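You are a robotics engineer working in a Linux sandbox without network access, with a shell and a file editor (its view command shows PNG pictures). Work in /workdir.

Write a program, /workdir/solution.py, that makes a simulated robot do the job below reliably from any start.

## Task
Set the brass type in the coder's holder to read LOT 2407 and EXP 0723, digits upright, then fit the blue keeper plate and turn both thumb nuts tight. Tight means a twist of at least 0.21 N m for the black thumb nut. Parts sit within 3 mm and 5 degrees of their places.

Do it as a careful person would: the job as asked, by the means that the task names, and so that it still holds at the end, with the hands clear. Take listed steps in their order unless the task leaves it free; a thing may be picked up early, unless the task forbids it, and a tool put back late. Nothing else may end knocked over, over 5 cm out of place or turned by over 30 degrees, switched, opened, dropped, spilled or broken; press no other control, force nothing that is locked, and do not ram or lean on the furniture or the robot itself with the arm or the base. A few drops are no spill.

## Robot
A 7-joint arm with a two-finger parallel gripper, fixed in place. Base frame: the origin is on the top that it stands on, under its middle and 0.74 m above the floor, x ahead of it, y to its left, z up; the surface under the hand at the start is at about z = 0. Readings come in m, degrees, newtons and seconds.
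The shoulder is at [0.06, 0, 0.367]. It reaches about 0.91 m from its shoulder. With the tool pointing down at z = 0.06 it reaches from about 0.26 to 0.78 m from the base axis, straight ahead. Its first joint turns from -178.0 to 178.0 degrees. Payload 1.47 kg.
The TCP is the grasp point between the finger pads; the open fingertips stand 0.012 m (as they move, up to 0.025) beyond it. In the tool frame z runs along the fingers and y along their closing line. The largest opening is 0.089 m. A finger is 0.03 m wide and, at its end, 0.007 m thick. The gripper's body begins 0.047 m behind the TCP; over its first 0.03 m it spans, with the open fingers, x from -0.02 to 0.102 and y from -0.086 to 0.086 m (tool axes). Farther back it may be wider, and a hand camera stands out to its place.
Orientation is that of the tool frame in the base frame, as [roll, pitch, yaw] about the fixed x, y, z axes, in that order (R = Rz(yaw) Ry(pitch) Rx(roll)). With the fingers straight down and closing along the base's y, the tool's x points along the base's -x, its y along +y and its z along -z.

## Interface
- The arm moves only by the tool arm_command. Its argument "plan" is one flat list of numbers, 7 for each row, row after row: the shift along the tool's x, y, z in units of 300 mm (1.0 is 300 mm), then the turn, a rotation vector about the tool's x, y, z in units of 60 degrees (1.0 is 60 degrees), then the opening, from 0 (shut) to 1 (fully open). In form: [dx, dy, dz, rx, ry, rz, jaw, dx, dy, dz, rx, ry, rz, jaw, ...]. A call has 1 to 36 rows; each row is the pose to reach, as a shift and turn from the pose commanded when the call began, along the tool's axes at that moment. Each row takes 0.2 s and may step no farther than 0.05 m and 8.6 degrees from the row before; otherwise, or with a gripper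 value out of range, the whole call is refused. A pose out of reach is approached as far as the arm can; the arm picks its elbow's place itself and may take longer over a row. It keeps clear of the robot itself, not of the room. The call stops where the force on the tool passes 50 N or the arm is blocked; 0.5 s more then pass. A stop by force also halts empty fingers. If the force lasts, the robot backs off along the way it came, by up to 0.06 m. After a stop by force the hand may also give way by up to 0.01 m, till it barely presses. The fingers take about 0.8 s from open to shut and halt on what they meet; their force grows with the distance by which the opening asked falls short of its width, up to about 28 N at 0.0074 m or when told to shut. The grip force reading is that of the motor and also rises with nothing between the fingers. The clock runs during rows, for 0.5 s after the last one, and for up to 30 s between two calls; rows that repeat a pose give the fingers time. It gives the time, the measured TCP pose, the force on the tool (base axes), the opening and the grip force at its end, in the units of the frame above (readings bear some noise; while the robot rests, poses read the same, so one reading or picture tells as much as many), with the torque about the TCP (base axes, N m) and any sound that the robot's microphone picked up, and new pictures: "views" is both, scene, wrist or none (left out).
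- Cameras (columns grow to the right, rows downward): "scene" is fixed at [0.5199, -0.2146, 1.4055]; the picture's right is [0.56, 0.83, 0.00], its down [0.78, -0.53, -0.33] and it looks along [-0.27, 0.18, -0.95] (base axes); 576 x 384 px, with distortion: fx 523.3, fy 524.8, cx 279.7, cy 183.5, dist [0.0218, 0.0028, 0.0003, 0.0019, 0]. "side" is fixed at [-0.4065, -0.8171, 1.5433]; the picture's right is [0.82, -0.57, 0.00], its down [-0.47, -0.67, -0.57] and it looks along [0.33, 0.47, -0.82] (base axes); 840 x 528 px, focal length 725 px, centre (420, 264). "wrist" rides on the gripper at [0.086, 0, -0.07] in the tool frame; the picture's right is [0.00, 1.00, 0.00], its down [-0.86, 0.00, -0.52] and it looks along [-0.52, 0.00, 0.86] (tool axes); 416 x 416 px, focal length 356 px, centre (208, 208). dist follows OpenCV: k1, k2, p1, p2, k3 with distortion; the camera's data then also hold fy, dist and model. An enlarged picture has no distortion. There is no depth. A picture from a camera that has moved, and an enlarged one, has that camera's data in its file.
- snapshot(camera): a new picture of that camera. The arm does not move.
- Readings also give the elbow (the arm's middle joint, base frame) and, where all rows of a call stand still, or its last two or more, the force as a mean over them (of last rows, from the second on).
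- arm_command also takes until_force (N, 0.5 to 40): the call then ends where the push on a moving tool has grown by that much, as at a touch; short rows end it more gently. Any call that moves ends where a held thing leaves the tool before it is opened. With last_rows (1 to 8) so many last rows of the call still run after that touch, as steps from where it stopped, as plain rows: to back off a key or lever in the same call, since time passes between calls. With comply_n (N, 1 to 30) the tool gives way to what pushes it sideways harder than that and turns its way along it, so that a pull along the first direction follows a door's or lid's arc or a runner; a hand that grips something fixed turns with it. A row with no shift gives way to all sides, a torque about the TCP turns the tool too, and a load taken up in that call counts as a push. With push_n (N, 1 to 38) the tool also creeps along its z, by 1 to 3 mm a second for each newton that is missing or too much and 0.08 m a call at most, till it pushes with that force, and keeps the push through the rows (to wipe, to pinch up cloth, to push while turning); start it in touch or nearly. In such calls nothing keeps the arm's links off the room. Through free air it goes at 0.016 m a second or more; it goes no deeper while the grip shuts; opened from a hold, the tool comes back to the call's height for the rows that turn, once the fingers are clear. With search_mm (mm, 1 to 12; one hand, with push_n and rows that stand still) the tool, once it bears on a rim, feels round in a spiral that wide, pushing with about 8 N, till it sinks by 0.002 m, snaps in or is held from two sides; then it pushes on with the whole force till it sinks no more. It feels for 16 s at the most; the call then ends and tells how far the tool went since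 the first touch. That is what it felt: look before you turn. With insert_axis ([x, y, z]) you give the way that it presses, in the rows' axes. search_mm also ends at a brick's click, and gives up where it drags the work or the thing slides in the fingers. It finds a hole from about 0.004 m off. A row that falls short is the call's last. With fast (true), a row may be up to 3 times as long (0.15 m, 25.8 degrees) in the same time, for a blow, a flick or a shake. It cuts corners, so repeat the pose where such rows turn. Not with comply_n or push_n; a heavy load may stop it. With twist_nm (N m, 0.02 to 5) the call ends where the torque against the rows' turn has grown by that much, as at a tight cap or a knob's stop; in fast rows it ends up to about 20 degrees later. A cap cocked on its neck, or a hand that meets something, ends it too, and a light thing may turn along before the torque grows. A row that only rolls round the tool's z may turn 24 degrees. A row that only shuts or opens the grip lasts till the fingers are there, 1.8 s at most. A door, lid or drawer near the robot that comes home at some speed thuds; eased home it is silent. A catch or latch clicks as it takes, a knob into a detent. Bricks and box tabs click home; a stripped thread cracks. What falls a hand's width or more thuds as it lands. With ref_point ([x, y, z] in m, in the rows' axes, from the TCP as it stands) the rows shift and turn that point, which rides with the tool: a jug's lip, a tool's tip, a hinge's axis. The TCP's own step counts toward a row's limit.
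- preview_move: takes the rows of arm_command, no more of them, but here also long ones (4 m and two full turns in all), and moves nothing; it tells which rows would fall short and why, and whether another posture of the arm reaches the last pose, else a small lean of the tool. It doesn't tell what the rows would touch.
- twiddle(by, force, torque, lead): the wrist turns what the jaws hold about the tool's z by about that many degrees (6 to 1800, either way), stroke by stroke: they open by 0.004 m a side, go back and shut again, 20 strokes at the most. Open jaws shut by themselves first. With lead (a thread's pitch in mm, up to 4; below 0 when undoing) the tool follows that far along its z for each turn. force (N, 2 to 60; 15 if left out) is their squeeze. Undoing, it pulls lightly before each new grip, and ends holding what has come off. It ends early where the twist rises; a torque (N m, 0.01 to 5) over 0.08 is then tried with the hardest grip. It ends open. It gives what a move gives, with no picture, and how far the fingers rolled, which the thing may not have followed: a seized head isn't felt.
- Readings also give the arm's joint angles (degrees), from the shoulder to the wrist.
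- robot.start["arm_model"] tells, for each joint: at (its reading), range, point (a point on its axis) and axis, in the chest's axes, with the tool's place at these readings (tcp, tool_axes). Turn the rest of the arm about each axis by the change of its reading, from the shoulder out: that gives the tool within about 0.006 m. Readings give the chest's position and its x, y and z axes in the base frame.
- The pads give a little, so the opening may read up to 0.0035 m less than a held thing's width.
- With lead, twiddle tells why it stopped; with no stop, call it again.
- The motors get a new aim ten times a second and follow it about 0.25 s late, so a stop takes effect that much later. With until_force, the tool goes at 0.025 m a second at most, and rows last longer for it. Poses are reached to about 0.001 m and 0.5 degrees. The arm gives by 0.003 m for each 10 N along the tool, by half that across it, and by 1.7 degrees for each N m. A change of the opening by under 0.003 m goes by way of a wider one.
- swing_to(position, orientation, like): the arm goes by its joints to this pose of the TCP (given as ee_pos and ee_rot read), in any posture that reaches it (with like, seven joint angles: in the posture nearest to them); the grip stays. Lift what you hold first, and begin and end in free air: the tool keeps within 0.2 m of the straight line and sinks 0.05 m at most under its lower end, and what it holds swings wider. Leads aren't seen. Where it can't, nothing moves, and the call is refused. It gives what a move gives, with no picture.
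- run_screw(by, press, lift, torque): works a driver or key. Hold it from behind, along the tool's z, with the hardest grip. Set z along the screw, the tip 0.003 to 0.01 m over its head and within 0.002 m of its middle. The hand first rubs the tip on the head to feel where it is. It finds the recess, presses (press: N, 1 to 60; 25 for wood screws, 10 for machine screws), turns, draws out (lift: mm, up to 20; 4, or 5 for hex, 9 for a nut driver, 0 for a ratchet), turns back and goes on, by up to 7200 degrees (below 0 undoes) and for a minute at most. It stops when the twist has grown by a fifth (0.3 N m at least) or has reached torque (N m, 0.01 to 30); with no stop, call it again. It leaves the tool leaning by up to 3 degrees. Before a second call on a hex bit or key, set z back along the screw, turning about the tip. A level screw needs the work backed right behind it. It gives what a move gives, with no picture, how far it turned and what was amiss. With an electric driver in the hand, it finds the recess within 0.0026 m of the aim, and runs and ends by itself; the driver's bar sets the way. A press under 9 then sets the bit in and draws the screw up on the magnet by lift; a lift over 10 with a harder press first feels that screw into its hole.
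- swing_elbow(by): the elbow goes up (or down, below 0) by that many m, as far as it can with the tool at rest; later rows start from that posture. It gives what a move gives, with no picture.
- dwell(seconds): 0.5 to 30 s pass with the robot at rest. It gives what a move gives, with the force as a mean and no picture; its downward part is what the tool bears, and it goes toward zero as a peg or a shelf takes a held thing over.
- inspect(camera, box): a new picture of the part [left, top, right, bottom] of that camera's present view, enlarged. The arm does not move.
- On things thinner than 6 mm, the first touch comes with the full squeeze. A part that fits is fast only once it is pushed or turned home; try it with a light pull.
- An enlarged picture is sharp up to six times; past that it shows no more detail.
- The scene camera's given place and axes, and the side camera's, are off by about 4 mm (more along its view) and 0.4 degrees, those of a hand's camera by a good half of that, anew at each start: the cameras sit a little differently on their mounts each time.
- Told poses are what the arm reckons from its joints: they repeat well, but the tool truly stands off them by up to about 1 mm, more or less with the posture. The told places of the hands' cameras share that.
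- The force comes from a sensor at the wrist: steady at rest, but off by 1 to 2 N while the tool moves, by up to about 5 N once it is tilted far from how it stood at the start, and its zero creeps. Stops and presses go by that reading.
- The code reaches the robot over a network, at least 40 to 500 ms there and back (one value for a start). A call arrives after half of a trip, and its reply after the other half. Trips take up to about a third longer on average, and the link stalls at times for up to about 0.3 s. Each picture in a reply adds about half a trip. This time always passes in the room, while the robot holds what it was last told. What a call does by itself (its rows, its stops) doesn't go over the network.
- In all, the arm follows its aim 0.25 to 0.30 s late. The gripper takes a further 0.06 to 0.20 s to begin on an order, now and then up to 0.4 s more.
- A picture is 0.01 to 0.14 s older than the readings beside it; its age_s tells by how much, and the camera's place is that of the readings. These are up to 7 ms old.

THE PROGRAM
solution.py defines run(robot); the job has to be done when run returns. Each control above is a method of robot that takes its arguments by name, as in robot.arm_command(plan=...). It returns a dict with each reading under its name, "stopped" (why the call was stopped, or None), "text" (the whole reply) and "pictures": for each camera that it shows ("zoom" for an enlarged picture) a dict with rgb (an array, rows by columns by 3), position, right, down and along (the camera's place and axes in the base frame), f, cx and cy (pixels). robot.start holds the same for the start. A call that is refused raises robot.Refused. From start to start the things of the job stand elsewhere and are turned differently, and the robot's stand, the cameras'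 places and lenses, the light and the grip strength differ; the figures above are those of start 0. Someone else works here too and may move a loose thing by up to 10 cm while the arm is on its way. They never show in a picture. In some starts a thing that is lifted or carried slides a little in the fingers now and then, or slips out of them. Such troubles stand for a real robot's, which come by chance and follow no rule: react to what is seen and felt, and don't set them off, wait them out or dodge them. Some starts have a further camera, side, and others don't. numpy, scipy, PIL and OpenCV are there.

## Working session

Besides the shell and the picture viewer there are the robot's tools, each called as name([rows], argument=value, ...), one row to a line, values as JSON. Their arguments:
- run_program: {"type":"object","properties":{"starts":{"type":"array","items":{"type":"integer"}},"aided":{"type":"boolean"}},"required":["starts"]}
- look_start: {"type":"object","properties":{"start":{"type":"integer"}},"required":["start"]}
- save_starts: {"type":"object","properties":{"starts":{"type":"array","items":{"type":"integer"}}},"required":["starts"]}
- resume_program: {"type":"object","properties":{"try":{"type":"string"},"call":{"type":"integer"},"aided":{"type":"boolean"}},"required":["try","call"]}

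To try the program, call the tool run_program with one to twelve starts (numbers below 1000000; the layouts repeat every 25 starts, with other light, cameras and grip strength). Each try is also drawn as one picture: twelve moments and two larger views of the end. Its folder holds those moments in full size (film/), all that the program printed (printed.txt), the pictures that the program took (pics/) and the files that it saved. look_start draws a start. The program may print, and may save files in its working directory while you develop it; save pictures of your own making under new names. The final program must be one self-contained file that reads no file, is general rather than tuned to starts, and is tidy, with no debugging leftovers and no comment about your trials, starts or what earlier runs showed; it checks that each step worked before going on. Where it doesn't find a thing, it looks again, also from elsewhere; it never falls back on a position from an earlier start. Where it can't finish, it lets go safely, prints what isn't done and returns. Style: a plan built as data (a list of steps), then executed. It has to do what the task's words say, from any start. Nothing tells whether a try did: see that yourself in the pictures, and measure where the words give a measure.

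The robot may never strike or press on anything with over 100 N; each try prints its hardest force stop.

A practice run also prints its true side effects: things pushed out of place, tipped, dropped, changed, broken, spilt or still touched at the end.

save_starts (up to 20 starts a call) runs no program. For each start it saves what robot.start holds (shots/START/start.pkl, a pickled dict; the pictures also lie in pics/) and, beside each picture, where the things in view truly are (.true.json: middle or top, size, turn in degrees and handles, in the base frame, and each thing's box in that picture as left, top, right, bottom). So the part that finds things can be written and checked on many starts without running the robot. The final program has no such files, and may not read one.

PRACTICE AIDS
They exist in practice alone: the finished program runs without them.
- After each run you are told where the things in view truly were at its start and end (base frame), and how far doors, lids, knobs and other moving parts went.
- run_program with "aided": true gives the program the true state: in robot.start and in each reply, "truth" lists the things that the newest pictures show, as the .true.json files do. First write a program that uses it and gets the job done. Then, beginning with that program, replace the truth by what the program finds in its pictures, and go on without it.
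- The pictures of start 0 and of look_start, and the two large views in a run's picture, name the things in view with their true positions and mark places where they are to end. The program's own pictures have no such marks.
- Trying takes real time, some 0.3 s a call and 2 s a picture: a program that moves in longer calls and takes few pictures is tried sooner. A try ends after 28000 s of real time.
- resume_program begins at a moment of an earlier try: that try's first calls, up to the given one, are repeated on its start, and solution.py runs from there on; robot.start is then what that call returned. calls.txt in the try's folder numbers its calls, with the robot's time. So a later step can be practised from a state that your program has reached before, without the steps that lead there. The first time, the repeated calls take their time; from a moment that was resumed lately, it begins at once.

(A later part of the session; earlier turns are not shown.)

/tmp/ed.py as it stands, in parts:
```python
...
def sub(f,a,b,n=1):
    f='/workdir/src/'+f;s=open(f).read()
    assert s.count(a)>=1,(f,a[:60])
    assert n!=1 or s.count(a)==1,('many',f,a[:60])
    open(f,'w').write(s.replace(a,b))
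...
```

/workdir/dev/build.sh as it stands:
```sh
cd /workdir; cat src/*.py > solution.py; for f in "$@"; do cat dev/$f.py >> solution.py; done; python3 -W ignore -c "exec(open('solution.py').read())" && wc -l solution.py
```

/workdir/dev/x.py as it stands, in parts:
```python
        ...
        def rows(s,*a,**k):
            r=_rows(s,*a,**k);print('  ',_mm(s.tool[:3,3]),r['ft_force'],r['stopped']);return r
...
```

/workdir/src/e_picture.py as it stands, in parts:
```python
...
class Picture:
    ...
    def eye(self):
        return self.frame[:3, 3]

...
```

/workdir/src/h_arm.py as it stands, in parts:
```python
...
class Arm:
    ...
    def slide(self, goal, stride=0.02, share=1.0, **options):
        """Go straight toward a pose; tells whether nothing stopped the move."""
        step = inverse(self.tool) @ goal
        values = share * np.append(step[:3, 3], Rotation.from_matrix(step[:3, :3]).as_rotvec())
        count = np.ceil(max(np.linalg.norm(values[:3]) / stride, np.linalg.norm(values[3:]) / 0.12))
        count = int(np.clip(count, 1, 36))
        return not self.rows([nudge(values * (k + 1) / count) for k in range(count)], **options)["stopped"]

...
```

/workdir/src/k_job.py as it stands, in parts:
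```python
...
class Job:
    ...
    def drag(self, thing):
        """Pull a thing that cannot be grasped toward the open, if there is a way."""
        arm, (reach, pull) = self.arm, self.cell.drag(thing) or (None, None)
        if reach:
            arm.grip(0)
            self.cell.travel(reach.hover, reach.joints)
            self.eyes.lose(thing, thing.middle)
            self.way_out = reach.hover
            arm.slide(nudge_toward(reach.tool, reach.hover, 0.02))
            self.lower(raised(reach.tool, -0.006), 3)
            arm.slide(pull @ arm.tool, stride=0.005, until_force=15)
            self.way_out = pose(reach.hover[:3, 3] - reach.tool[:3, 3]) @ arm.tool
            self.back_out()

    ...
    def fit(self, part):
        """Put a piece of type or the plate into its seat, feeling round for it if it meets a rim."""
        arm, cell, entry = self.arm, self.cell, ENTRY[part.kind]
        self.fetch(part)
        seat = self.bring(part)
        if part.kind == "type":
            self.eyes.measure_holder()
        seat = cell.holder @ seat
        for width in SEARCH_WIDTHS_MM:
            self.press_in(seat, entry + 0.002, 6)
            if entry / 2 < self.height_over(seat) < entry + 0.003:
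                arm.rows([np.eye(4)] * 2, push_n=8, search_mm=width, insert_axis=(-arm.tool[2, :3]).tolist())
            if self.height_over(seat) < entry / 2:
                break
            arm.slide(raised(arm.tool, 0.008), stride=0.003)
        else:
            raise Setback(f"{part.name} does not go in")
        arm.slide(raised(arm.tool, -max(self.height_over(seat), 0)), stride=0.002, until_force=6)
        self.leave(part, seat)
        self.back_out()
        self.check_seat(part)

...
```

```bash
cd /workdir; cat src/j_eyes.py
```

```text
# ------------------------------------------------------------------ looking

TOURS = [(0.26, 20), (0.36, 28), (0.3, 5)]
PATTERNS = {"holder": HOLDER_PATTERN, "leaflet": LEAFLET_PATTERN, "tray": TRAY_PATTERN, "plate": PLATE_PATTERN}
GOOD_MATCH, PLATE_LEVELS = 0.68, (0, 0.015, 0.03, 0.045)
POCKET_ROWS = np.array([box((-0.036, 0.036), (y - 0.011, y + 0.011), (0, BLOCK_TOP)) for y in (-ROW_OFFSET, ROW_OFFSET)])
ROW_NAMES = np.array([(x, side * y, BLOCK_TOP) for x in np.arange(-0.062, -0.042, 0.001)
                      for y in (0.021, 0.024, 0.027) for side in (-1, 1)])


class Eyes:
    """Finds and measures things with the wrist camera, and keeps the cell's list of them true."""

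    def __init__(self, cell):
        self.cell, self.arm = cell, cell.arm
        self.losses = []

    def shoot(self, point=None, span=None):
        return self.arm.shoot(self.cell.screens, point, span)

    def tour(self, radius, tilt):
        """Go round the base high above the bench, pausing at each view."""
        way = -1 if self.arm.tool[1, 3] > 0 else 1
        for azimuth in way * np.arange(-90, 91, 30):
            tool = (flat(*self.cell.model.hub, 0, azimuth) @ flat(radius, 0, 0.62, 194)
                    @ turn("x", 180) @ turn("y", tilt) @ pose(-self.arm.mount[:3, 3]))
            for joints in self.cell.model.postures([tool])[0][:1]:
                with contextlib.suppress(Setback):
                    self.cell.travel(tool, joints)
                    yield

    def survey(self):
        """Find the holder and all that stands round it."""
        cell, pictures = self.cell, []
        cell.things = []
        self.arm.slide(raised(self.arm.tool, max(0, 0.4 - self.arm.tool[2, 3])), stride=0.04)
        for radius, tilt in TOURS:
            pictures += [self.shoot() for _ in self.tour(radius, tilt)]
            (match, leaflet, _), (other_match, holder, _) = (locate(pictures, PATTERNS[k]) for k in ("leaflet", "holder"))
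            if min(match, other_match) > GOOD_MATCH:
                break
        else:
            raise Setback("the holder and its leaflet were not found")
        if apply(inverse(holder), leaflet[:3, 3])[1] < 0:
            holder = holder @ turn("z", 180)
        cell.things = [Thing("holder", holder), Thing("wall", holder), Thing("leaflet", leaflet)]
        self.calibrate()
        for picture in pictures:
            picture.mount = self.arm.mount
        self.update("leaflet", pictures)
        pictures = [picture.behind(cell.screens) for picture in pictures]
        for kind in ("tray", "plate"):
            self.update(kind, pictures)
        self.visit([spot for picture in pictures for _, spot in self.unexplained(picture)])
        for thing in self.unsure():
            self.study(thing)

    def calibrate(self):
        """Measure the holder, and the camera's true place on the hand, from views all round the pockets."""
        holder, pictures = self.cell.all("holder")[0], []
        middle = apply(holder.frame, BLOCK_TOP * UP)
        views = [((0.36, 0.3), (10, 25, -10), range(0, 360, 20))]
        views += [((0.22, 0.27), (30, 15, 40), range(yaw, yaw + 70, 15)) for yaw in range(0, 360, 90)]
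        for view in views:
            with contextlib.suppress(Setback):
                if self.cell.look_at(middle, *view):
                    pictures.append(self.shoot(middle, 0.14))
        if len(pictures) < 2:
            raise Setback("the holder could not be seen from close by")
        frame, share = fit_edges(pictures, "grey", POCKET_EDGES, holder.frame, (0.004, 0.004, 0.0005, 0.05, 0.05, 2),
                                 (0.005, 0.003, 0.0015, 0.0008, 0.0005), mount_leeway=(0.002,) * 3 + (0.3,) * 3)
        if share < 0.6:
            raise Setback("the pockets do not show where they should")

        def lettering(frame):
            return sum(np.nanstd(sample(p.grey, p.project(apply(frame, ROW_NAMES))[None])) for p in pictures)

        holder.frame = max(frame, frame @ turn("z", 180), key=lettering)
        self.arm.mount = pictures[0].mount

    def update(self, kind, pictures, levels=(0,)):
        """Note where the pictures show one of the large things, if they do."""
        cell, known = self.cell, self.cell.all(kind)
        found = [locate(pictures, PATTERNS[kind], level, lambda frame: cell.on_bench(frame[:3, 3])) for level in levels]
        match, frame, _ = max(found, key=lambda result: result[0])
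        if match > GOOD_MATCH and known:
            known[0].frame = frame
        elif match > GOOD_MATCH:
            cell.things.append(Thing(kind, frame))

    def unexplained(self, picture):
        """Spots on the bench that may be type or nuts and that nothing known accounts for."""
        cell = self.cell
        picture = picture.behind(grown(cell.boxes(cell.all("type", "nut")), 0.003))
        pictures = {"type": picture, "nut": picture.behind(moved(cell.holder, POCKET_ROWS))}
        return [(kind, spot) for kind in pictures for spot in spots(pictures[kind], kind) if cell.on_bench(spot)]

    def scan(self, near=None):
        """Take a close look at whatever is new in the present view, or near a point in it."""
        picture = self.shoot()
        for kind, spot in self.unexplained(picture):
            fresh = all(np.linalg.norm(thing.middle[:2] - spot[:2]) > 0.012 for thing in self.cell.all("type", "nut"))
            if fresh and picture.shows(spot, 12)[0] and (near is None or np.linalg.norm(spot - near) < 0.13):
                self.examine(kind, spot)
        return picture

    def visit(self, places):
        """Scan each of the places from above."""
        while places:
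            place = min(places, key=lambda place: np.linalg.norm(place - self.arm.tool[:3, 3]))
            places = [other for other in places if np.linalg.norm(other - place) > 0.01]
            with contextlib.suppress(Setback):
                if self.cell.look_at(place):
                    picture = self.scan()
                    places = [other for other in places if not picture.shows(other, 30, grown(picture.screens, 0.01))[0]]

    def circle(self, place):
        """Go round a place, pausing at a close view from each of three sides."""
        for yaw in (0, 120, 240):
            with contextlib.suppress(Setback):
                if self.cell.look_at(place, (0.22, 0.28, 0.36), (25, 40, 10), range(yaw, yaw + 100, 20)):
                    yield

    def standing_type(self, picture, point):
        """The type near a point that stands upright, on something or in a pocket, and whose label can be read."""
        found = []
        for digit, frame in read_labels(picture, point + 0.018 * UP, [UP], (0.003, 0.003, 0.03, 6, 6, 10)):
            label = apply(frame, TYPE_HEIGHT * UP)
            floors = [self.cell.level_at(label)]
            floors += [POCKET_FLOOR for pocket in POCKETS if apart(self.cell.holder @ pocket, frame) < 0.007]
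            floor = min(floors, key=lambda floor: abs(floor - frame[2, 3]))
            if abs(floor - frame[2, 3]) < 0.01 and lean_of(frame) < 6:
                frame = flat(*picture.on_plane(picture.project(label), (floor + TYPE_HEIGHT) * UP)[:2], floor, yaw_of(frame))
                found.append(Thing("type", frame, digit))
        return [thing for thing in found if apart(thing.frame, pose(point)) < 0.022]

    def standing_nut(self, picture, point):
        """The nut near a point, if it stands with its black face up."""
        frame, share = fit_nut(picture, pose(point - 0.018 * UP), (0.003, 0.003, 0.0005, 0.1, 0.1, 0.1))
        return [Thing("nut", frame)] if share > 0.7 else []

    def outline(self, pictures, kind, point):
        """The outline of a piece of type or a nut at a point, with its known neighbours left out."""
        cell = self.cell
        others = [thing for thing in cell.all(kind) if thing.placed or apart(pose(thing.middle), pose(point)) > 0.016]
        screens = np.concatenate([cell.boxes(others), moved(cell.holder, POCKET_ROWS) if kind == "nut" else NOTHING])
        return Outline([picture.behind(screens) for picture in pictures], kind, point)

    def examine(self, kind, point, picture=None):
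        """Look closely for a piece of type or a nut at a point; notes and returns what is there."""
        cell, level = self.cell, self.cell.level_at(point)
        picture, point = picture or self.shoot(point, 0.075), np.append(point[:2], level + 0.018)
        placed = [thing for thing in cell.all(kind) if thing.placed]
        seen = (self.standing_type if kind == "type" else self.standing_nut)(picture, point)
        seen = [thing for thing in seen if all(apart(thing.frame, other.frame) > 0.007 for other in placed)]
        if not seen:
            frame, overlap = self.outline([picture], kind, point - 0.008 * UP).fit(level)
            if overlap > (0.3 if kind == "type" else 0.6):
                seen = [Thing(kind, shift(*Thing(kind, frame).middle[:2], level), sure=False)]
        covered = [point[:2]] + [thing.middle[:2] for thing in seen]
        for old in cell.loose(kind):
            if np.linalg.norm(covered - old.middle[:2], axis=1).min() < 0.012:
                cell.things.remove(old)
        cell.things += seen
        return min(seen, key=lambda thing: np.linalg.norm(thing.middle - point), default=None)

    def unsure(self):
        """The things of which it is not known how they lie, as long as they stay so."""
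        return (thing for thing in self.cell.loose("type", "nut") if thing in self.cell.things and not thing.sure)

    def study(self, thing):
        """Look at a thing from three sides to tell how it lies."""
        pictures = []
        for _ in self.circle(thing.middle):
            pictures.append(self.shoot(thing.middle, 0.085))
            thing = self.examine(thing.kind, thing.middle, pictures[-1])
            if not thing or thing.sure:
                return
        if pictures:
            outline = self.outline(pictures, thing.kind, thing.middle - 0.008 * UP)
            frame, overlap = outline.fit(thing.frame[2, 3])
            leaning, more = outline.refine(frame, Outline.STEPS)
            frame, overlap = (leaning, more) if more > overlap + 0.04 else (frame, overlap)
            if overlap > 0.62 and lean_of(frame) > 2:
                thing.frame, thing.sure = frame, True
        if thing.kind == "nut" and not thing.sure:
            self.cell.things.remove(thing)

    def confirm(self, thing):
        """From close above a loose thing: the thing as it lies now, or None if it has gone."""
        found, fit = thing, 1.0
        if thing.kind == "plate":
            thing.frame, fit = fit_plate(self.shoot(), thing.frame, (0.008, 0.008, 0.006, 4, 4, 3), (0.012, 0.008, 0.004, 0.002, 0.001))
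        elif lean_of(thing.frame) > 2:
            outline = self.outline([self.shoot(thing.middle, 0.085)], thing.kind, thing.middle)
            thing.frame, fit = outline.refine(thing.frame, Outline.LEVEL_STEPS)
        else:
            found = self.examine(thing.kind, thing.middle)
        if not found or not found.sure or fit < 0.6:
            self.lose(thing, thing.middle)
            return None
        self.scan(near=found.middle)
        return found if found in self.cell.things else None

    def lose(self, thing, place):
        self.cell.things = [other for other in self.cell.things if other is not thing]
        self.losses.append(np.append(place[:2], 0.018))

    def review(self, place, **view):
        """Look afresh at everything loose round a place."""
        cell = self.cell
        with contextlib.suppress(Setback):
            if cell.look_at(place, **view):
                picture = self.shoot()
                self.update("tray", [picture])
                if not any(thing.placed for thing in cell.all("plate")):
                    self.update("plate", [picture], PLATE_LEVELS)
                for thing in cell.loose("type", "nut"):
                    if thing in cell.things and np.linalg.norm(thing.middle - place) < 0.12 and picture.shows(thing.middle, 20)[0]:
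                        self.examine(thing.kind, thing.middle)
                self.scan()
        for thing in self.unsure():
            self.study(thing)

    def search(self):
        """Look ever more widely for something that is missing, pausing after each look."""
        places, self.losses = self.losses, []
        for place in places:
            self.review(place)
        yield
        for yaw, place in itertools.product((0, 120, 240), places):
            self.review(place, slants=(30, 45, 15), yaws=range(yaw, yaw + 120, 20))
            yield
        for radius, tilt in TOURS:
            for _ in self.tour(radius, tilt):
                picture = self.shoot()
                if not self.cell.all("plate"):
                    self.update("plate", [picture], PLATE_LEVELS)
                for kind, spot in self.unexplained(picture):
                    self.examine(kind, spot)
                for thing in self.unsure():
                    self.study(thing)
                yield

    def find(self, kind, digit):
        """The loose things of this kind and digit, and fallen type that may be it; what lies on the holder comes first."""
        def rank(thing):
            return self.cell.level_at(thing.middle, ["holder"]) < 0.003, lean_of(thing.frame) > 2, apart(thing.frame, self.cell.holder)

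        for _ in self.search():
            things = [thing for thing in self.cell.loose(kind) if thing.sure and thing.digit in (digit, None)]
            if things:
                return sorted(things, key=rank)
        raise Setback(f"no loose {kind} {digit or ''} was found")

    def measure(self, kind, frame, slack=1.0):
        """The true pose of a thing that should be near a pose, in the hand or in its seat, and its digit.

        slack is how far it may lean across the fingers, in degrees.
        """
        cell = self.cell
        if kind == "type":
            picture, leeway = self.shoot(apply(frame, 0.022 * UP), 0.065), (0.003, 0.003, 0.003, slack, 6, 5)
            labels = read_labels(picture, apply(frame, TYPE_HEIGHT * UP), [frame[:3, 2]], leeway)
            digit, found = min(labels, key=lambda item: apart(item[1], frame), default=(None, None))
            if not labels or apart(found, frame) > 0.012:
                return None, None
            return fit_type(picture, found, leeway, cell.boxes(cell.all("holder"))), digit
        if kind == "plate":
            hiding = grown(cell.boxes(cell.all("type")), 0.001)
            found, share = fit_plate(self.shoot(), frame, (0.004, 0.004, 0.004, 3, 3, 3), (0.006, 0.003, 0.0015, 0.001), hiding)
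        else:
            found, share = fit_nut(self.shoot(apply(frame, NUT_HEIGHT * UP), 0.06), frame, (0.003, 0.003, 0.003, 4, 4, 0.1))
        return found if share > 0.6 else None, None

    def measure_holder(self):
        """Correct the holder's pose for the way that the arm stands now, from its empty pockets."""
        cell, holder = self.cell, self.cell.all("holder")[0]
        filled = [thing for thing in cell.all("type") if thing.placed]
        edges = np.vstack([edges for pocket, edges in zip(POCKETS, np.split(POCKET_EDGES, len(POCKETS)))
                           if all(apart(holder.frame @ pocket, thing.frame) > 0.005 for thing in filled)])
        hiding = grown(np.concatenate([cell.boxes(filled), moved(self.arm.tool, cell.load)]), 0.001)
        picture = self.shoot(apply(holder.frame, edges[:, :3]).mean(0), 0.03 + np.ptp(edges[:, :2], axis=0).max())
        frame, share = fit_edges([picture], "grey", edges, holder.frame, (0.001, 0.001, 0.0003, 0.02, 0.02, 0.1),
                                 (0.0012, 0.0006, 0.0004), hiding)
        if share > 0.6:
            self.move_holder(frame)

    def move_holder(self, frame):
        change = frame @ inverse(self.cell.holder)
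        for thing in self.cell.things:
            if thing.placed or thing.kind == "holder":
                thing.frame = change @ thing.frame
```

```bash
cd /workdir; cat src/a_head.py src/b_geom.py src/d_things.py src/h_arm.py
```

```text
"""Set the type in the carton coder, fit the keeper plate and tighten both thumb nuts.

Everything is found with the wrist camera. Lengths are in metres, angles in degrees,
and poses are 4 x 4 matrices in the base frame.
"""
import contextlib
import copy
import itertools
from collections import namedtuple
from functools import cache, cached_property

import cv2
import numpy as np
from scipy import ndimage
from scipy.optimize import least_squares
from scipy.spatial.transform import Rotation


# ------------------------------------------------------------------ geometry

UP = np.array([0.0, 0.0, 1.0])
NOTHING = np.zeros((0, 4, 4))


def pose(position=(0, 0, 0), rotation=np.eye(3)):
    result = np.eye(4)
    result[:3, :3], result[:3, 3] = rotation, position
    return result


def turn(axis, degrees):
    return pose(rotation=Rotation.from_euler(axis, degrees, degrees=True).as_matrix())


def shift(x=0.0, y=0.0, z=0.0):
    return pose((x, y, z))


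def flat(x, y, z, yaw):
    return shift(x, y, z) @ turn("z", yaw)


def nudge(values):
    """A pose from a shift and a rotation vector in radians."""
    return pose(values[:3], Rotation.from_rotvec(values[3:6]).as_matrix())


def inverse(frame):
    return np.linalg.inv(frame)


def apply(frame, points):
    return np.asarray(points) @ frame[:3, :3].T + frame[:3, 3]


def unit(vectors):
    return vectors / np.maximum(np.linalg.norm(vectors, axis=-1, keepdims=True), 1e-12)


def compass(degrees):
    """Level directions (x, y)."""
    return np.column_stack([np.cos(np.radians(degrees)), np.sin(np.radians(degrees))])


def yaw_of(frame):
    return np.degrees(np.arctan2(frame[1, 0], frame[0, 0]))


def lean_of(frame):
    return np.degrees(np.arccos(np.clip(frame[..., 2, 2], -1, 1)))


def wrap(degrees):
    return (degrees + 180) % 360 - 180


def apart(a, b):
    """Level distance between two poses."""
    return np.linalg.norm(a[:2, 3] - b[:2, 3])


def difference(a, b):
    """Distance and angle between two poses."""
    step = inverse(a) @ b
    return np.linalg.norm(step[:3, 3]), np.degrees(Rotation.from_matrix(step[:3, :3]).magnitude())


def nudge_toward(frame, other, length):
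    """A pose shifted by a length toward another."""
    return pose(length * unit(other[:3, 3] - frame[:3, 3])) @ frame


def box(x, y, z, frame=np.eye(4)):
    """A box from its spans in a frame: its pose, with the half sizes in the last row."""
    spans = np.array([x, y, z], float)
    result = frame @ pose(spans.mean(1))
    result[3, :3] = np.abs(spans[:, 1] - spans[:, 0]) / 2
    return result


def swept(frames, boxes):
    """The boxes at each of the poses."""
    frames, result = np.reshape(frames, (-1, 1, 4, 4)), np.tile(boxes, (len(frames), 1, 1, 1))
    result[..., :3, :] = frames[..., :3, :3] @ result[..., :3, :]
    result[..., :3, 3] += frames[..., :3, 3]
    return result.reshape(-1, 4, 4)


def moved(frame, boxes):
    return swept([frame], boxes)


def post(radius, z, x=0.0, y=0.0):
    """An upright cylinder, as four crossed boxes."""
    return [box((-0.96 * radius, 0.96 * radius), (-0.4 * radius, 0.4 * radius), z, flat(x, y, 0, yaw))
            for yaw in (0, 45, 90, 135)]


def corners(boxes):
    signs = np.array(list(itertools.product((-1, 1), repeat=3)))
    local = signs * boxes[..., None, 3, :3]
    return local @ np.swapaxes(boxes[..., :3, :3], -1, -2) + boxes[..., None, :3, 3]


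def point_gaps(points, boxes):
    """Distance of every point from every box."""
    local = np.einsum("pbi,bij->pbj", points[:, None] - boxes[:, :3, 3], boxes[:, :3, :3])
    return np.linalg.norm(np.maximum(np.abs(local) - boxes[:, 3, :3], 0), axis=-1)


def box_gaps(first, second, enough=0.05):
    """The gap from each of the first boxes to the second set, by separating axes; below 0 they overlap."""
    result = np.full(len(first), enough)
    reach = np.linalg.norm(first[:, 3, :3], axis=1)
    i, j = np.nonzero(point_gaps(first[:, :3, 3], second) - reach[:, None] < enough)
    a, b = first[i], second[j]
    along_a, along_b = np.swapaxes(a[:, :3, :3], 1, 2), np.swapaxes(b[:, :3, :3], 1, 2)
    crossed = np.cross(along_a[:, :, None], along_b[:, None]).reshape(-1, 9, 3)
    axes = unit(np.concatenate([along_a, along_b, crossed], axis=1))
    gaps = np.abs(np.einsum("nki,ni->nk", axes, a[:, :3, 3] - b[:, :3, 3]))
    for part in (a, b):
        gaps -= np.einsum("nkj,nj->nk", np.abs(axes @ part[:, :3, :3]), part[:, 3, :3])
    gaps[np.linalg.norm(axes, axis=2) < 0.5] = -np.inf
    np.minimum.at(result, i, gaps.max(1))
    return result


def box_gap(first, second, enough=0.05):
    return box_gaps(first, second, enough).min()


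def ray_depths(origin, rays, boxes):
    """How far each ray goes, in its own lengths, till it meets one of the boxes."""
    start = np.einsum("bi,bij->bj", origin - boxes[:, :3, 3], boxes[:, :3, :3])[:, None]
    slowness = 1 / (rays @ boxes[:, :3, :3] + 1e-12)
    middle, spread = -start * slowness, boxes[:, None, 3, :3] * np.abs(slowness)
    enter, leave = (middle - spread).max(2), (middle + spread).min(2)
    return np.where((enter < leave) & (enter > 0), enter, np.inf).min(0, initial=np.inf)


def grown(boxes, by):
    result = np.array(boxes, float)
    result[..., 3, :3] += by
    return result

# ------------------------------------------------------------------ the things of the job
# Each thing's frame lies in the middle of its underside, with x along the text.

WORK_RADIUS = 1.05
BLOCK_TOP, POCKET_FLOOR, POCKET_PITCH, ROW_OFFSET = 0.030, 0.014, 0.018, 0.024
STUD_OFFSET, STUD_TOP, THREAD_PITCH = 0.072, 0.0445, 0.00125
TYPE_HEIGHT, PLATE_THICKNESS, NUT_HEIGHT = 0.036, 0.006, 0.020
SHEET = turn("x", 63)
POCKETS = [shift((place - 1.5) * POCKET_PITCH, side * ROW_OFFSET, POCKET_FLOOR)
           for side in (1, -1) for place in range(4)]
BENCH = np.array([box((-2, 2), (-2, 2), (-0.5, 0))])

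SHAPES = {
    "type": [box((-0.007, 0.007), (-0.01, 0.01), (0, 0.016)),
             box((-0.007, 0.007), (-0.007, 0.007), (0.016, TYPE_HEIGHT))],
    "nut": post(0.015, (0.006, NUT_HEIGHT)) + post(0.009, (0, 0.006)),
    "plate": [box((-0.088, 0.088), (-0.04, 0.04), (0, PLATE_THICKNESS)),
              box((-0.024, 0.024), (-0.006, 0.006), (PLATE_THICKNESS, 0.04))],
    "holder": [box((-0.14, 0.14), (-0.065, 0.065), (0, 0.006)), box((-0.09, 0.09), (-0.042, 0.042), (0, BLOCK_TOP))]
    + [box((-0.004, 0.004), (-0.004, 0.004), (0, STUD_TOP), shift(x)) for x in (-STUD_OFFSET, STUD_OFFSET)]
    + [box((-0.006, 0.006), (-0.006, 0.006), (0, 0.012), shift(x, y)) for x in (-0.13, 0.13) for y in (-0.055, 0.055)],
    "tray": [box((-0.108, 0.108), (-0.088, 0.088), (0, 0.004))]
    + [box((-0.108, 0.108), (0.081, 0.088), (0, 0.014), turn("z", yaw)) for yaw in (0, 180)]
    + [box((0.101, 0.108), (-0.088, 0.088), (0, 0.014), turn("z", yaw)) for yaw in (0, 180)],
    "leaflet": [box((-0.212, 0.212), (0, 0.196), (0, 0.002)), box((-0.217, 0.217), (0, 0.319), (-0.01, 0.007), SHEET),
                box((-0.14, 0.14), (0, 0.313), (-0.126, 0), SHEET)],
    "wall": [box((-2, 2), (0.379, 0.7), (0, 2))],
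    "clutter": [box((-0.022, 0.022), (-0.022, 0.022), (0, TYPE_HEIGHT))],
}
LEAFLET_PRINT = np.array([box((-0.213, 0.213), (0.025, 0.313), (-0.004, 0.002), SHEET),
                          box((-0.13, 0.13), (0.025, 0.313), (-0.12, 0), SHEET)])
BASE_BOXES = {"holder": 2, "tray": 1, "plate": 1, "leaflet": 1}
RESTS = {"type": [np.eye(4), turn("x", 180), turn("y", 90), turn("y", -90), turn("x", 96), turn("x", -96)],
         "nut": [np.eye(4), turn("x", 180), turn("y", 90), turn("y", 45)], "plate": [np.eye(4)]}
SAME_WAYS = {"type": [np.eye(4)], "plate": [np.eye(4), turn("z", 180)],
             "nut": [turn("z", yaw) for yaw in range(0, 360, 20)]}


class Thing:
    """Something on the bench. One that is not sure has been seen, but not how it lies."""

    def __init__(self, kind, frame, digit=None, sure=True):
        self.kind, self.frame, self.digit, self.sure = kind, frame, digit, sure
        self.placed = False

    @property
    def boxes(self):
        return moved(self.frame, SHAPES[self.kind if self.sure else "clutter"])

    @property
    def middle(self):
        return corners(self.boxes).mean((0, 1))

    @property
    def radius(self):
        return np.linalg.norm(corners(self.boxes)[..., :2] - self.middle[:2], axis=-1).max()

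    def ways(self, frame):
        """The poses in which the thing would lie just as at the given one."""
        return [frame @ way for way in SAME_WAYS[self.kind]]


Grasp = namedtuple("Grasp", "tool width cost")
Faces = namedtuple("Faces", "middle width across along")

# Pairs of faces to pinch, with y from one to the other. The first pair serves to seat the thing.
FACES = {
    "type": [Faces(shift(z=0.028), 0.014, (-0.007, 0.007), (-0.01, 0.008)),
             Faces(flat(0, 0, 0.022, 90), 0.014, (-0.007, 0.007), (-0.012, 0.014)),
             Faces(shift(z=0.008), 0.02, (-0.007, 0.007), (-0.008, 0.008)),
             Faces(shift(z=0.018) @ turn("x", 90), TYPE_HEIGHT, (-0.007, 0.007), (-0.007, 0.007))],
    "plate": [Faces(shift(z=0.03), 0.012, (-0.015, 0.015), (-0.01, 0.01)),
              Faces(flat(0, 0, 0.03, 90), 0.048, (-0.006, 0.006), (-0.01, 0.01))],
    "nut": [Faces(shift(z=0.013), 0.03, (-0.003, 0.003), (-0.006, 0.006))],
}


def hand_gaps(tools, opening, obstacles, count=4):
    """The gap between the first boxes of the hand and the obstacles, for each pose of the tool."""
    return box_gaps(swept(tools, hand_boxes(opening)[:count]), obstacles, 0.005).reshape(-1, count).min(1)


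def grasps(kind, faces, tilts, acrosses, depths, cover=0.4):
    """Ways to pinch a pair of faces so that the pads cover enough of them, with the share left bare as cost."""
    points = [(a, 0, b) for a in np.linspace(*faces.across, 9) for b in np.linspace(*faces.along, 9)]
    tip, found = fingertip(faces.width), []
    for side, tilt in itertools.product((0, 180) if len(SAME_WAYS[kind]) == 1 else (0,), tilts):
        lean = turn("z", side) @ turn("x", 180) @ turn("y", tilt)
        x, _, z = apply(inverse(lean), points).T
        for across, depth in itertools.product(acrosses, depths):
            covered = np.mean((np.abs(x + across) < FINGER_HALF_WIDTH) & (z < depth))
            if covered >= cover:
                found.append(Grasp(faces.middle @ lean @ shift(-across, 0, depth - tip), faces.width, 1 - covered))
    gaps = hand_gaps([grasp.tool for grasp in found], faces.width + 0.005, np.array(SHAPES[kind]))
    return [grasp for grasp, gap in zip(found, gaps) if gap > 0.0018]


@cache
def seating_grasps(kind):
    """The grasps with which a thing may be put into its seat, best first."""
    tilts, *offsets = {"type": (range(-10, 31, 10), (-0.0075, 0, 0.0075), (0.007, 0.004, 0.001)),
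                       "plate": (range(-20, 41, 10), (0,), (0.007, 0.003, 0.0)),
                       "nut": ((0,), (0,), (0.005, 0.002, 0.0))}[kind]
    found = [grasp._replace(cost=grasp.cost + abs(tilt) / 40 + (tilt < 0) / 4)
             for tilt in tilts for grasp in grasps(kind, FACES[kind][0], [tilt], *offsets)]
    return sorted(found, key=lambda grasp: grasp.cost)


@cache
def all_grasps(kind):
    """The grasps with which a thing may be moved or turned over."""
    offsets = np.linspace(-0.0125, 0.0125, 11), np.linspace(-0.0025, 0.008, 8)
    return [grasp for faces in FACES[kind] for grasp in grasps(kind, faces, range(-180, 180, 10), *offsets, cover=0.25)]

# ------------------------------------------------------------------ moving the arm

class Setback(Exception):
    """Something did not work out; the step may be tried again."""


class Refusal(Setback):
    """The robot would not carry out a call."""


class Arm:
    """The robot's controls, in terms of poses, with its latest readings."""

    def __init__(self, robot):
        self.robot = robot
        self.model = Kinematics(robot.start)
        self.note(robot.start)
        self.opening = min(self.width, FULL_OPENING)
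        camera = robot.start["pictures"]["wrist"]
        axes = Rotation.from_matrix(np.column_stack([camera["right"], camera["down"], camera["along"]]))
        self.mount = inverse(self.tool) @ pose(camera["position"], axes.as_matrix())
        self.lens = Picture(camera, self.tool, self.mount, None)

    def note(self, reply):
        self.tool = pose(reply["ee_pos"], Rotation.from_euler("xyz", reply["ee_rot"], degrees=True).as_matrix())
        self.joints, self.width = np.array(reply["joint angles"]), reply["gripper_width"]
        self.twist = reply["torque"][2]
        return reply

    def call(self, control, **arguments):
        try:
            reply = self.note(getattr(self.robot, control)(**arguments))
        except self.robot.Refused as refusal:
            raise Refusal(f"{control} was refused: {refusal}") from refusal
        if "left the tool" in (reply["stopped"] or ""):
            raise Setback("the held thing slipped out of the fingers")
        return reply

    def rows(self, steps, **options):
        """Run rows given as poses in the tool's present axes."""
        plan = [[*step[:3, 3] / 0.3, *Rotation.from_matrix(step[:3, :3]).as_rotvec(degrees=True) / 60,
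                 self.opening / FULL_OPENING] for step in steps]
        return self.call("arm_command", plan=np.ravel(plan).tolist(), **options)

    def slide(self, goal, stride=0.02, share=1.0, **options):
        """Go straight toward a pose; tells whether nothing stopped the move."""
        step = inverse(self.tool) @ goal
        values = share * np.append(step[:3, 3], Rotation.from_matrix(step[:3, :3]).as_rotvec())
        count = np.ceil(max(np.linalg.norm(values[:3]) / stride, np.linalg.norm(values[3:]) / 0.12))
        count = int(np.clip(count, 1, 36))
        return not self.rows([nudge(values * (k + 1) / count) for k in range(count)], **options)["stopped"]

    def settle(self, goal, point=(0, 0, 0)):
        """Correct the pose till a point that rides with the tool stands right over its goal."""
        for _ in range(5):
            miss = apply(goal, point) - apply(self.tool, point)
            if np.linalg.norm(miss[:2]) < 0.0005 and abs(miss[2]) < 0.001 and difference(goal, self.tool)[1] < 0.6:
                return
            self.slide(goal, share=0.6)

    def swing(self, goal, joints):
        orientation = Rotation.from_matrix(goal[:3, :3]).as_euler("xyz", degrees=True)
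        reply = self.call("swing_to", position=goal[:3, 3].tolist(), orientation=orientation.tolist(), like=joints.tolist())
        return not reply["stopped"]

    def grip(self, opening):
        self.opening = min(opening, FULL_OPENING)
        self.rows([np.eye(4)])

    def shoot(self, screens, point=None, span=None):
        """A picture of the wrist camera, enlarged to about span round a point if one is given."""
        screens = np.concatenate([moved(self.tool, hand_boxes(self.width)[:9]), screens])
        if point is None:
            return Picture(self.robot.snapshot(camera="wrist")["pictures"]["wrist"], self.tool, self.mount, screens)
        view = self.view_from(self.tool)
        half = np.clip(span * view.scale(point) / 2, view.size.min() / 12, view.size.min() / 2)
        middle = np.clip(view.project(point), half, view.size - half)
        reply = self.robot.inspect(camera="wrist", box=np.round([*(middle - half), *(middle + half)]).astype(int).tolist())
        return Picture(reply["pictures"]["zoom"], self.tool, self.mount, screens)

    def view_from(self, tool, screens=BENCH):
        """The camera as it would stand at a pose of the tool."""
        self.lens.tool, self.lens.mount, self.lens.screens = tool, self.mount, screens
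        return self.lens
```

resume_program(try="024_start1", call=303)

```text
start 1: the program ran to its end; ended at 550 s after 66 calls; force stops 0; side effects: none; picture: runs/025_start1/film.png
truly, at the start (base frame, m): brass number zero middle [0.255, 0.053, 0.018], turned -46.0 degrees; brass number zero middle [0.619, -0.072, 0.018], turned 99.0 degrees; brass number two middle [0.461, 0.146, 0.018], turned 95.0 degrees; brass number two middle [0.438, 0.244, 0.018], turned 111.0 degrees; brass number three middle [0.255, -0.055, 0.018], turned -81.0 degrees; brass number four middle [0.479, -0.029, 0.022], turned -135.0 degrees; brass number seven middle [0.351, 0.096, 0.022], turned 131.0 degrees; brass number seven middle [0.447, -0.259, 0.018], turned 63.0 degrees; blue keeper plate middle [0.765, -0.407, 0.02], turned 138.0 degrees; black thumb nut middle [0.621, -0.476, 0.01], turned -163.0 degrees; black thumb nut middle [0.551, -0.487, 0.01], turned -12.0 degrees; brass number five middle [0.434, -0.038, 0.022], turned -50.0 degrees; brass number one middle [0.438, 0.031, 0.022], turned -41.0 degrees; brass number six middle [0.397, -0.075, 0.022], turned -45.0 degrees; brass number eight middle [0.365, -0.042, 0.022], turned -47.0 degrees; blue type tray middle [0.385, 0.011, 0.007], turned -45.0 degrees
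truly, at the end (base frame, m): brass number zero middle [0.547, -0.192, 0.032], turned -45.0 degrees; brass number zero middle [0.607, -0.184, 0.032], turned -45.0 degrees; brass number two middle [0.568, 0.25, 0.01], turned -176.0 degrees; brass number two middle [0.581, -0.158, 0.032], turned -46.0 degrees; brass number three middle [0.255, -0.055, 0.018], turned -81.0 degrees; brass number four middle [0.594, -0.171, 0.032], turned -44.0 degrees; brass number seven middle [0.56, -0.205, 0.032], turned -45.0 degrees; brass number seven middle [0.62, -0.197, 0.032], turned -45.0 degrees; blue keeper plate middle [0.765, -0.407, 0.02], turned 138.0 degrees; black thumb nut middle [0.621, -0.476, 0.01], turned -163.0 degrees; black thumb nut middle [0.551, -0.487, 0.01], turned -12.0 degrees; brass number one middle [0.438, 0.031, 0.022], turned -41.0 degrees; leaflet middle [0.751, 0.031, 0.133], turned -48.0 degrees; brass number five middle [0.434, -0.038, 0.022], turned -50.0 degrees; blue type tray middle [0.385, 0.011, 0.007], turned -45.0 degrees; brass number eight middle [0.365, -0.042, 0.022], turned -47.0 degrees
   [ 565.2 -210.   129.8] [-0.4, 0.0, 0.2] None
   [593.3 203.9  68.9] [-0.7, -0.3, 0.0] None
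   [594.  203.3  48.4] [-0.1, 0.0, 0.6] stopped in row 4: the force on the tool changed by as much as was asked; the commanded pose now lies on the row's line, as far along as the tool got
   [554.9 235.9  48.4] [-0.4, -0.2, 0.0] None
   [554.5 234.5 117.7] [-0.3, -0.2, -0.2] None
drag 140 [-38.3  32.1   0. ] moved [-2.7  8.3 -0. ] 96
   [555.9 155.  266.1] [-0.7, -0.4, 0.5] None
   [591.5 212.1  68.4] [-0.6, -0.7, 0.0] None
   [591.5 212.8  48.3] [-0.4, -0.3, 0.4] stopped in row 4: the force on the tool changed by as much as was asked; the commanded pose now lies on the row's line, as far along as the tool got
   [553.1 244.6  48.3] [-0.2, -0.3, 0.0] None
   [553.1 243.8 118.4] [0.2, -0.6, -0.7] None
drag 140 [-38.3  32.1   0. ] moved [-8.5 12.5  0. ] 96
   [546.8 168.2 266.5] [-0.3, 0.0, 0.0] None
   [585.2 222.9  67.3] [-0.2, -0.7, 0.0] None
   [591.1 220.4  48.1] [-0.7, -0.3, 0.5] stopped in row 4: the force on the tool changed by as much as was asked; the commanded pose now lies on the row's line, as far along as the tool got
   [551.8 251.9  47.5] [-0.3, -0.7, 0.0] None
   [530.5 264.2 112.9] [0.1, -0.4, -0.1] None
drag 160 [-38.3  32.1   0. ] moved [-17.1  19.3  -0. ] 96
end; real 133 cpu 31 pics 17
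```

```bash
cd /workdir; python3 - <<'E'
exec(open('dev/ed.py').read())
sub('k_job',"arm.slide(pull @ arm.tool, stride=0.005, until_force=15)","arm.slide(pull @ arm.tool, stride=0.004, **arm.downward(4))")
sub('k_job',"arm.rows([np.eye(4)] * 2, push_n=8, search_mm=width, insert_axis=(-arm.tool[2, :3]).tolist())","arm.rows([np.eye(4)] * 2, search_mm=width, **arm.downward(8))")
sub('h_arm','''    def settle(self''','''    def downward(self, force):
        """The options that make a move press straight down with a force."""
        return {"push_n": force, "insert_axis": (-self.tool[2, :3]).tolist()}

    def settle(self''')
E
cat dev/ed.py; sh dev/build.sh trace state x
```

```text
import re
def sub(f,a,b,n=1):
    f='/workdir/src/'+f;s=open(f).read()
    assert s.count(a)>=1,(f,a[:60])
    assert n!=1 or s.count(a)==1,('many',f,a[:60])
    open(f,'w').write(s.replace(a,b))
def between(f,a,b,new):
    "replace from the start of a up to (not including) b"
    f='/workdir/src/'+f;s=open(f).read();i=s.index(a);j=s.index(b,i+1) if b else len(s)
    open(f,'w').write(s[:i]+new+s[j:])
2015 solution.pyTraceback (most recent call last):
  File "<stdin>", line 2, in <module>
  File "<string>", line 3, in sub
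FileNotFoundError: [Errno 2] No such file or directory: '/workdir/src/k_job'
```

```bash
cd /workdir; python3 - <<'E'
exec(open('dev/ed.py').read())
sub('k_job.py',"arm.slide(pull @ arm.tool, stride=0.005, until_force=15)","arm.slide(pull @ arm.tool, stride=0.004, **arm.downward(4))")
sub('k_job.py',"arm.rows([np.eye(4)] * 2, push_n=8, search_mm=width, insert_axis=(-arm.tool[2, :3]).tolist())","arm.rows([np.eye(4)] * 2, search_mm=width, **arm.downward(8))")
sub('h_arm.py','''    def settle(self''','''    def downward(self, force):
        """The options that make a move press straight down with a force."""
        return {"push_n": force, "insert_axis": (-self.tool[2, :3]).tolist()}

    def settle(self''')
E
sh dev/build.sh trace state x
```

```text
2019 solution.py
```

resume_program(try="024_start1", call=303)

```text
start 1: the program ran to its end; ended at 535 s after 62 calls; force stops 1, the hardest at 50 N; side effects: none; picture: runs/026_start1/film.png
truly, at the start (base frame, m): brass number zero middle [0.255, 0.053, 0.018], turned -46.0 degrees; brass number zero middle [0.619, -0.072, 0.018], turned 99.0 degrees; brass number two middle [0.461, 0.146, 0.018], turned 95.0 degrees; brass number two middle [0.438, 0.244, 0.018], turned 111.0 degrees; brass number three middle [0.255, -0.055, 0.018], turned -81.0 degrees; brass number four middle [0.479, -0.029, 0.022], turned -135.0 degrees; brass number seven middle [0.351, 0.096, 0.022], turned 131.0 degrees; brass number seven middle [0.447, -0.259, 0.018], turned 63.0 degrees; blue keeper plate middle [0.765, -0.407, 0.02], turned 138.0 degrees; black thumb nut middle [0.621, -0.476, 0.01], turned -163.0 degrees; black thumb nut middle [0.551, -0.487, 0.01], turned -12.0 degrees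; brass number five middle [0.434, -0.038, 0.022], turned -50.0 degrees; brass number one middle [0.438, 0.031, 0.022], turned -41.0 degrees; brass number six middle [0.397, -0.075, 0.022], turned -45.0 degrees; brass number eight middle [0.365, -0.042, 0.022], turned -47.0 degrees; blue type tray middle [0.385, 0.011, 0.007], turned -45.0 degrees
truly, at the end (base frame, m): brass number zero middle [0.547, -0.192, 0.032], turned -45.0 degrees; brass number zero middle [0.607, -0.184, 0.032], turned -45.0 degrees; brass number two middle [0.467, 0.255, 0.01], turned -168.0 degrees; brass number two middle [0.581, -0.158, 0.032], turned -46.0 degrees; brass number three middle [0.255, -0.055, 0.018], turned -81.0 degrees; brass number four middle [0.594, -0.171, 0.032], turned -44.0 degrees; brass number seven middle [0.56, -0.205, 0.032], turned -45.0 degrees; brass number seven middle [0.62, -0.197, 0.032], turned -45.0 degrees; blue keeper plate middle [0.765, -0.407, 0.02], turned 138.0 degrees; black thumb nut middle [0.621, -0.476, 0.01], turned -163.0 degrees; black thumb nut middle [0.551, -0.487, 0.01], turned -12.0 degrees; brass number one middle [0.438, 0.031, 0.022], turned -41.0 degrees; blue type tray middle [0.385, 0.011, 0.007], turned -45.0 degrees; brass number five middle [0.434, -0.038, 0.022], turned -50.0 degrees; brass number eight middle [0.365, -0.042, 0.022], turned -47.0 degrees; brass number six middle [0.397, -0.075, 0.022], turned -45.0 degrees
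   [ 565.2 -210.   129.9] [-0.4, 0.0, 0.2] None
   [594.2 203.1  68.6] [-0.2, -0.6, 0.2] None
   [593.5 203.6  48.5] [-0.5, -0.1, 0.7] stopped in row 4: the force on the tool changed by as much as was asked; the commanded pose now lies on the row's line, as far along as the tool got
   [556.3 236.   48.3] [0.8, -1.5, 3.2] None
   [554.9 235.8 116.1] [-0.5, -0.2, -0.2] None
drag 140 [-38.3  32.1   0. ] moved [-35.   35.7  -0. ] 96
   [547.2 173.4 266. ] [-0.5, -0.2, 0.2] None
   [563.  238.   65.6] [-0.4, -0.4, 0.2] None
   [562.6 237.9  44.6] [-0.5, 0.0, 0.7] stopped in row 4: the force on the tool changed by as much as was asked; the commanded pose now lies on the row's line, as far along as the tool got
   [516.8 254.2  44.3] [0.7, -0.5, 3.3] None
   [515.4 253.9 112. ] [-0.8, -0.2, 0.3] None
drag 180 [-47.   17.1   0. ] moved [-46.1  20.8  -0. ] 96
   [516.4 252.1 138.8] [-0.6, 0.1, 0.3] None
   [515.9 257.3  64.7] [-0.9, -0.2, 0.0] None
   [516.1 258.9  44.3] [-0.3, -0.6, 0.7] stopped in row 4: the force on the tool passed its limit at 50 N (the readings are from after the stop); the commanded pose is now the measured one
   [470.7 242.3  44.4] [0.6, 0.1, 3.5] None
   [469.2 241.8 112.7] [-0.2, 0.0, -0.2] None
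drag 180 [-47.  -17.1   0. ] moved [-47.7 -12.2   0. ] 96
end; real 121 cpu 26 pics 18
```

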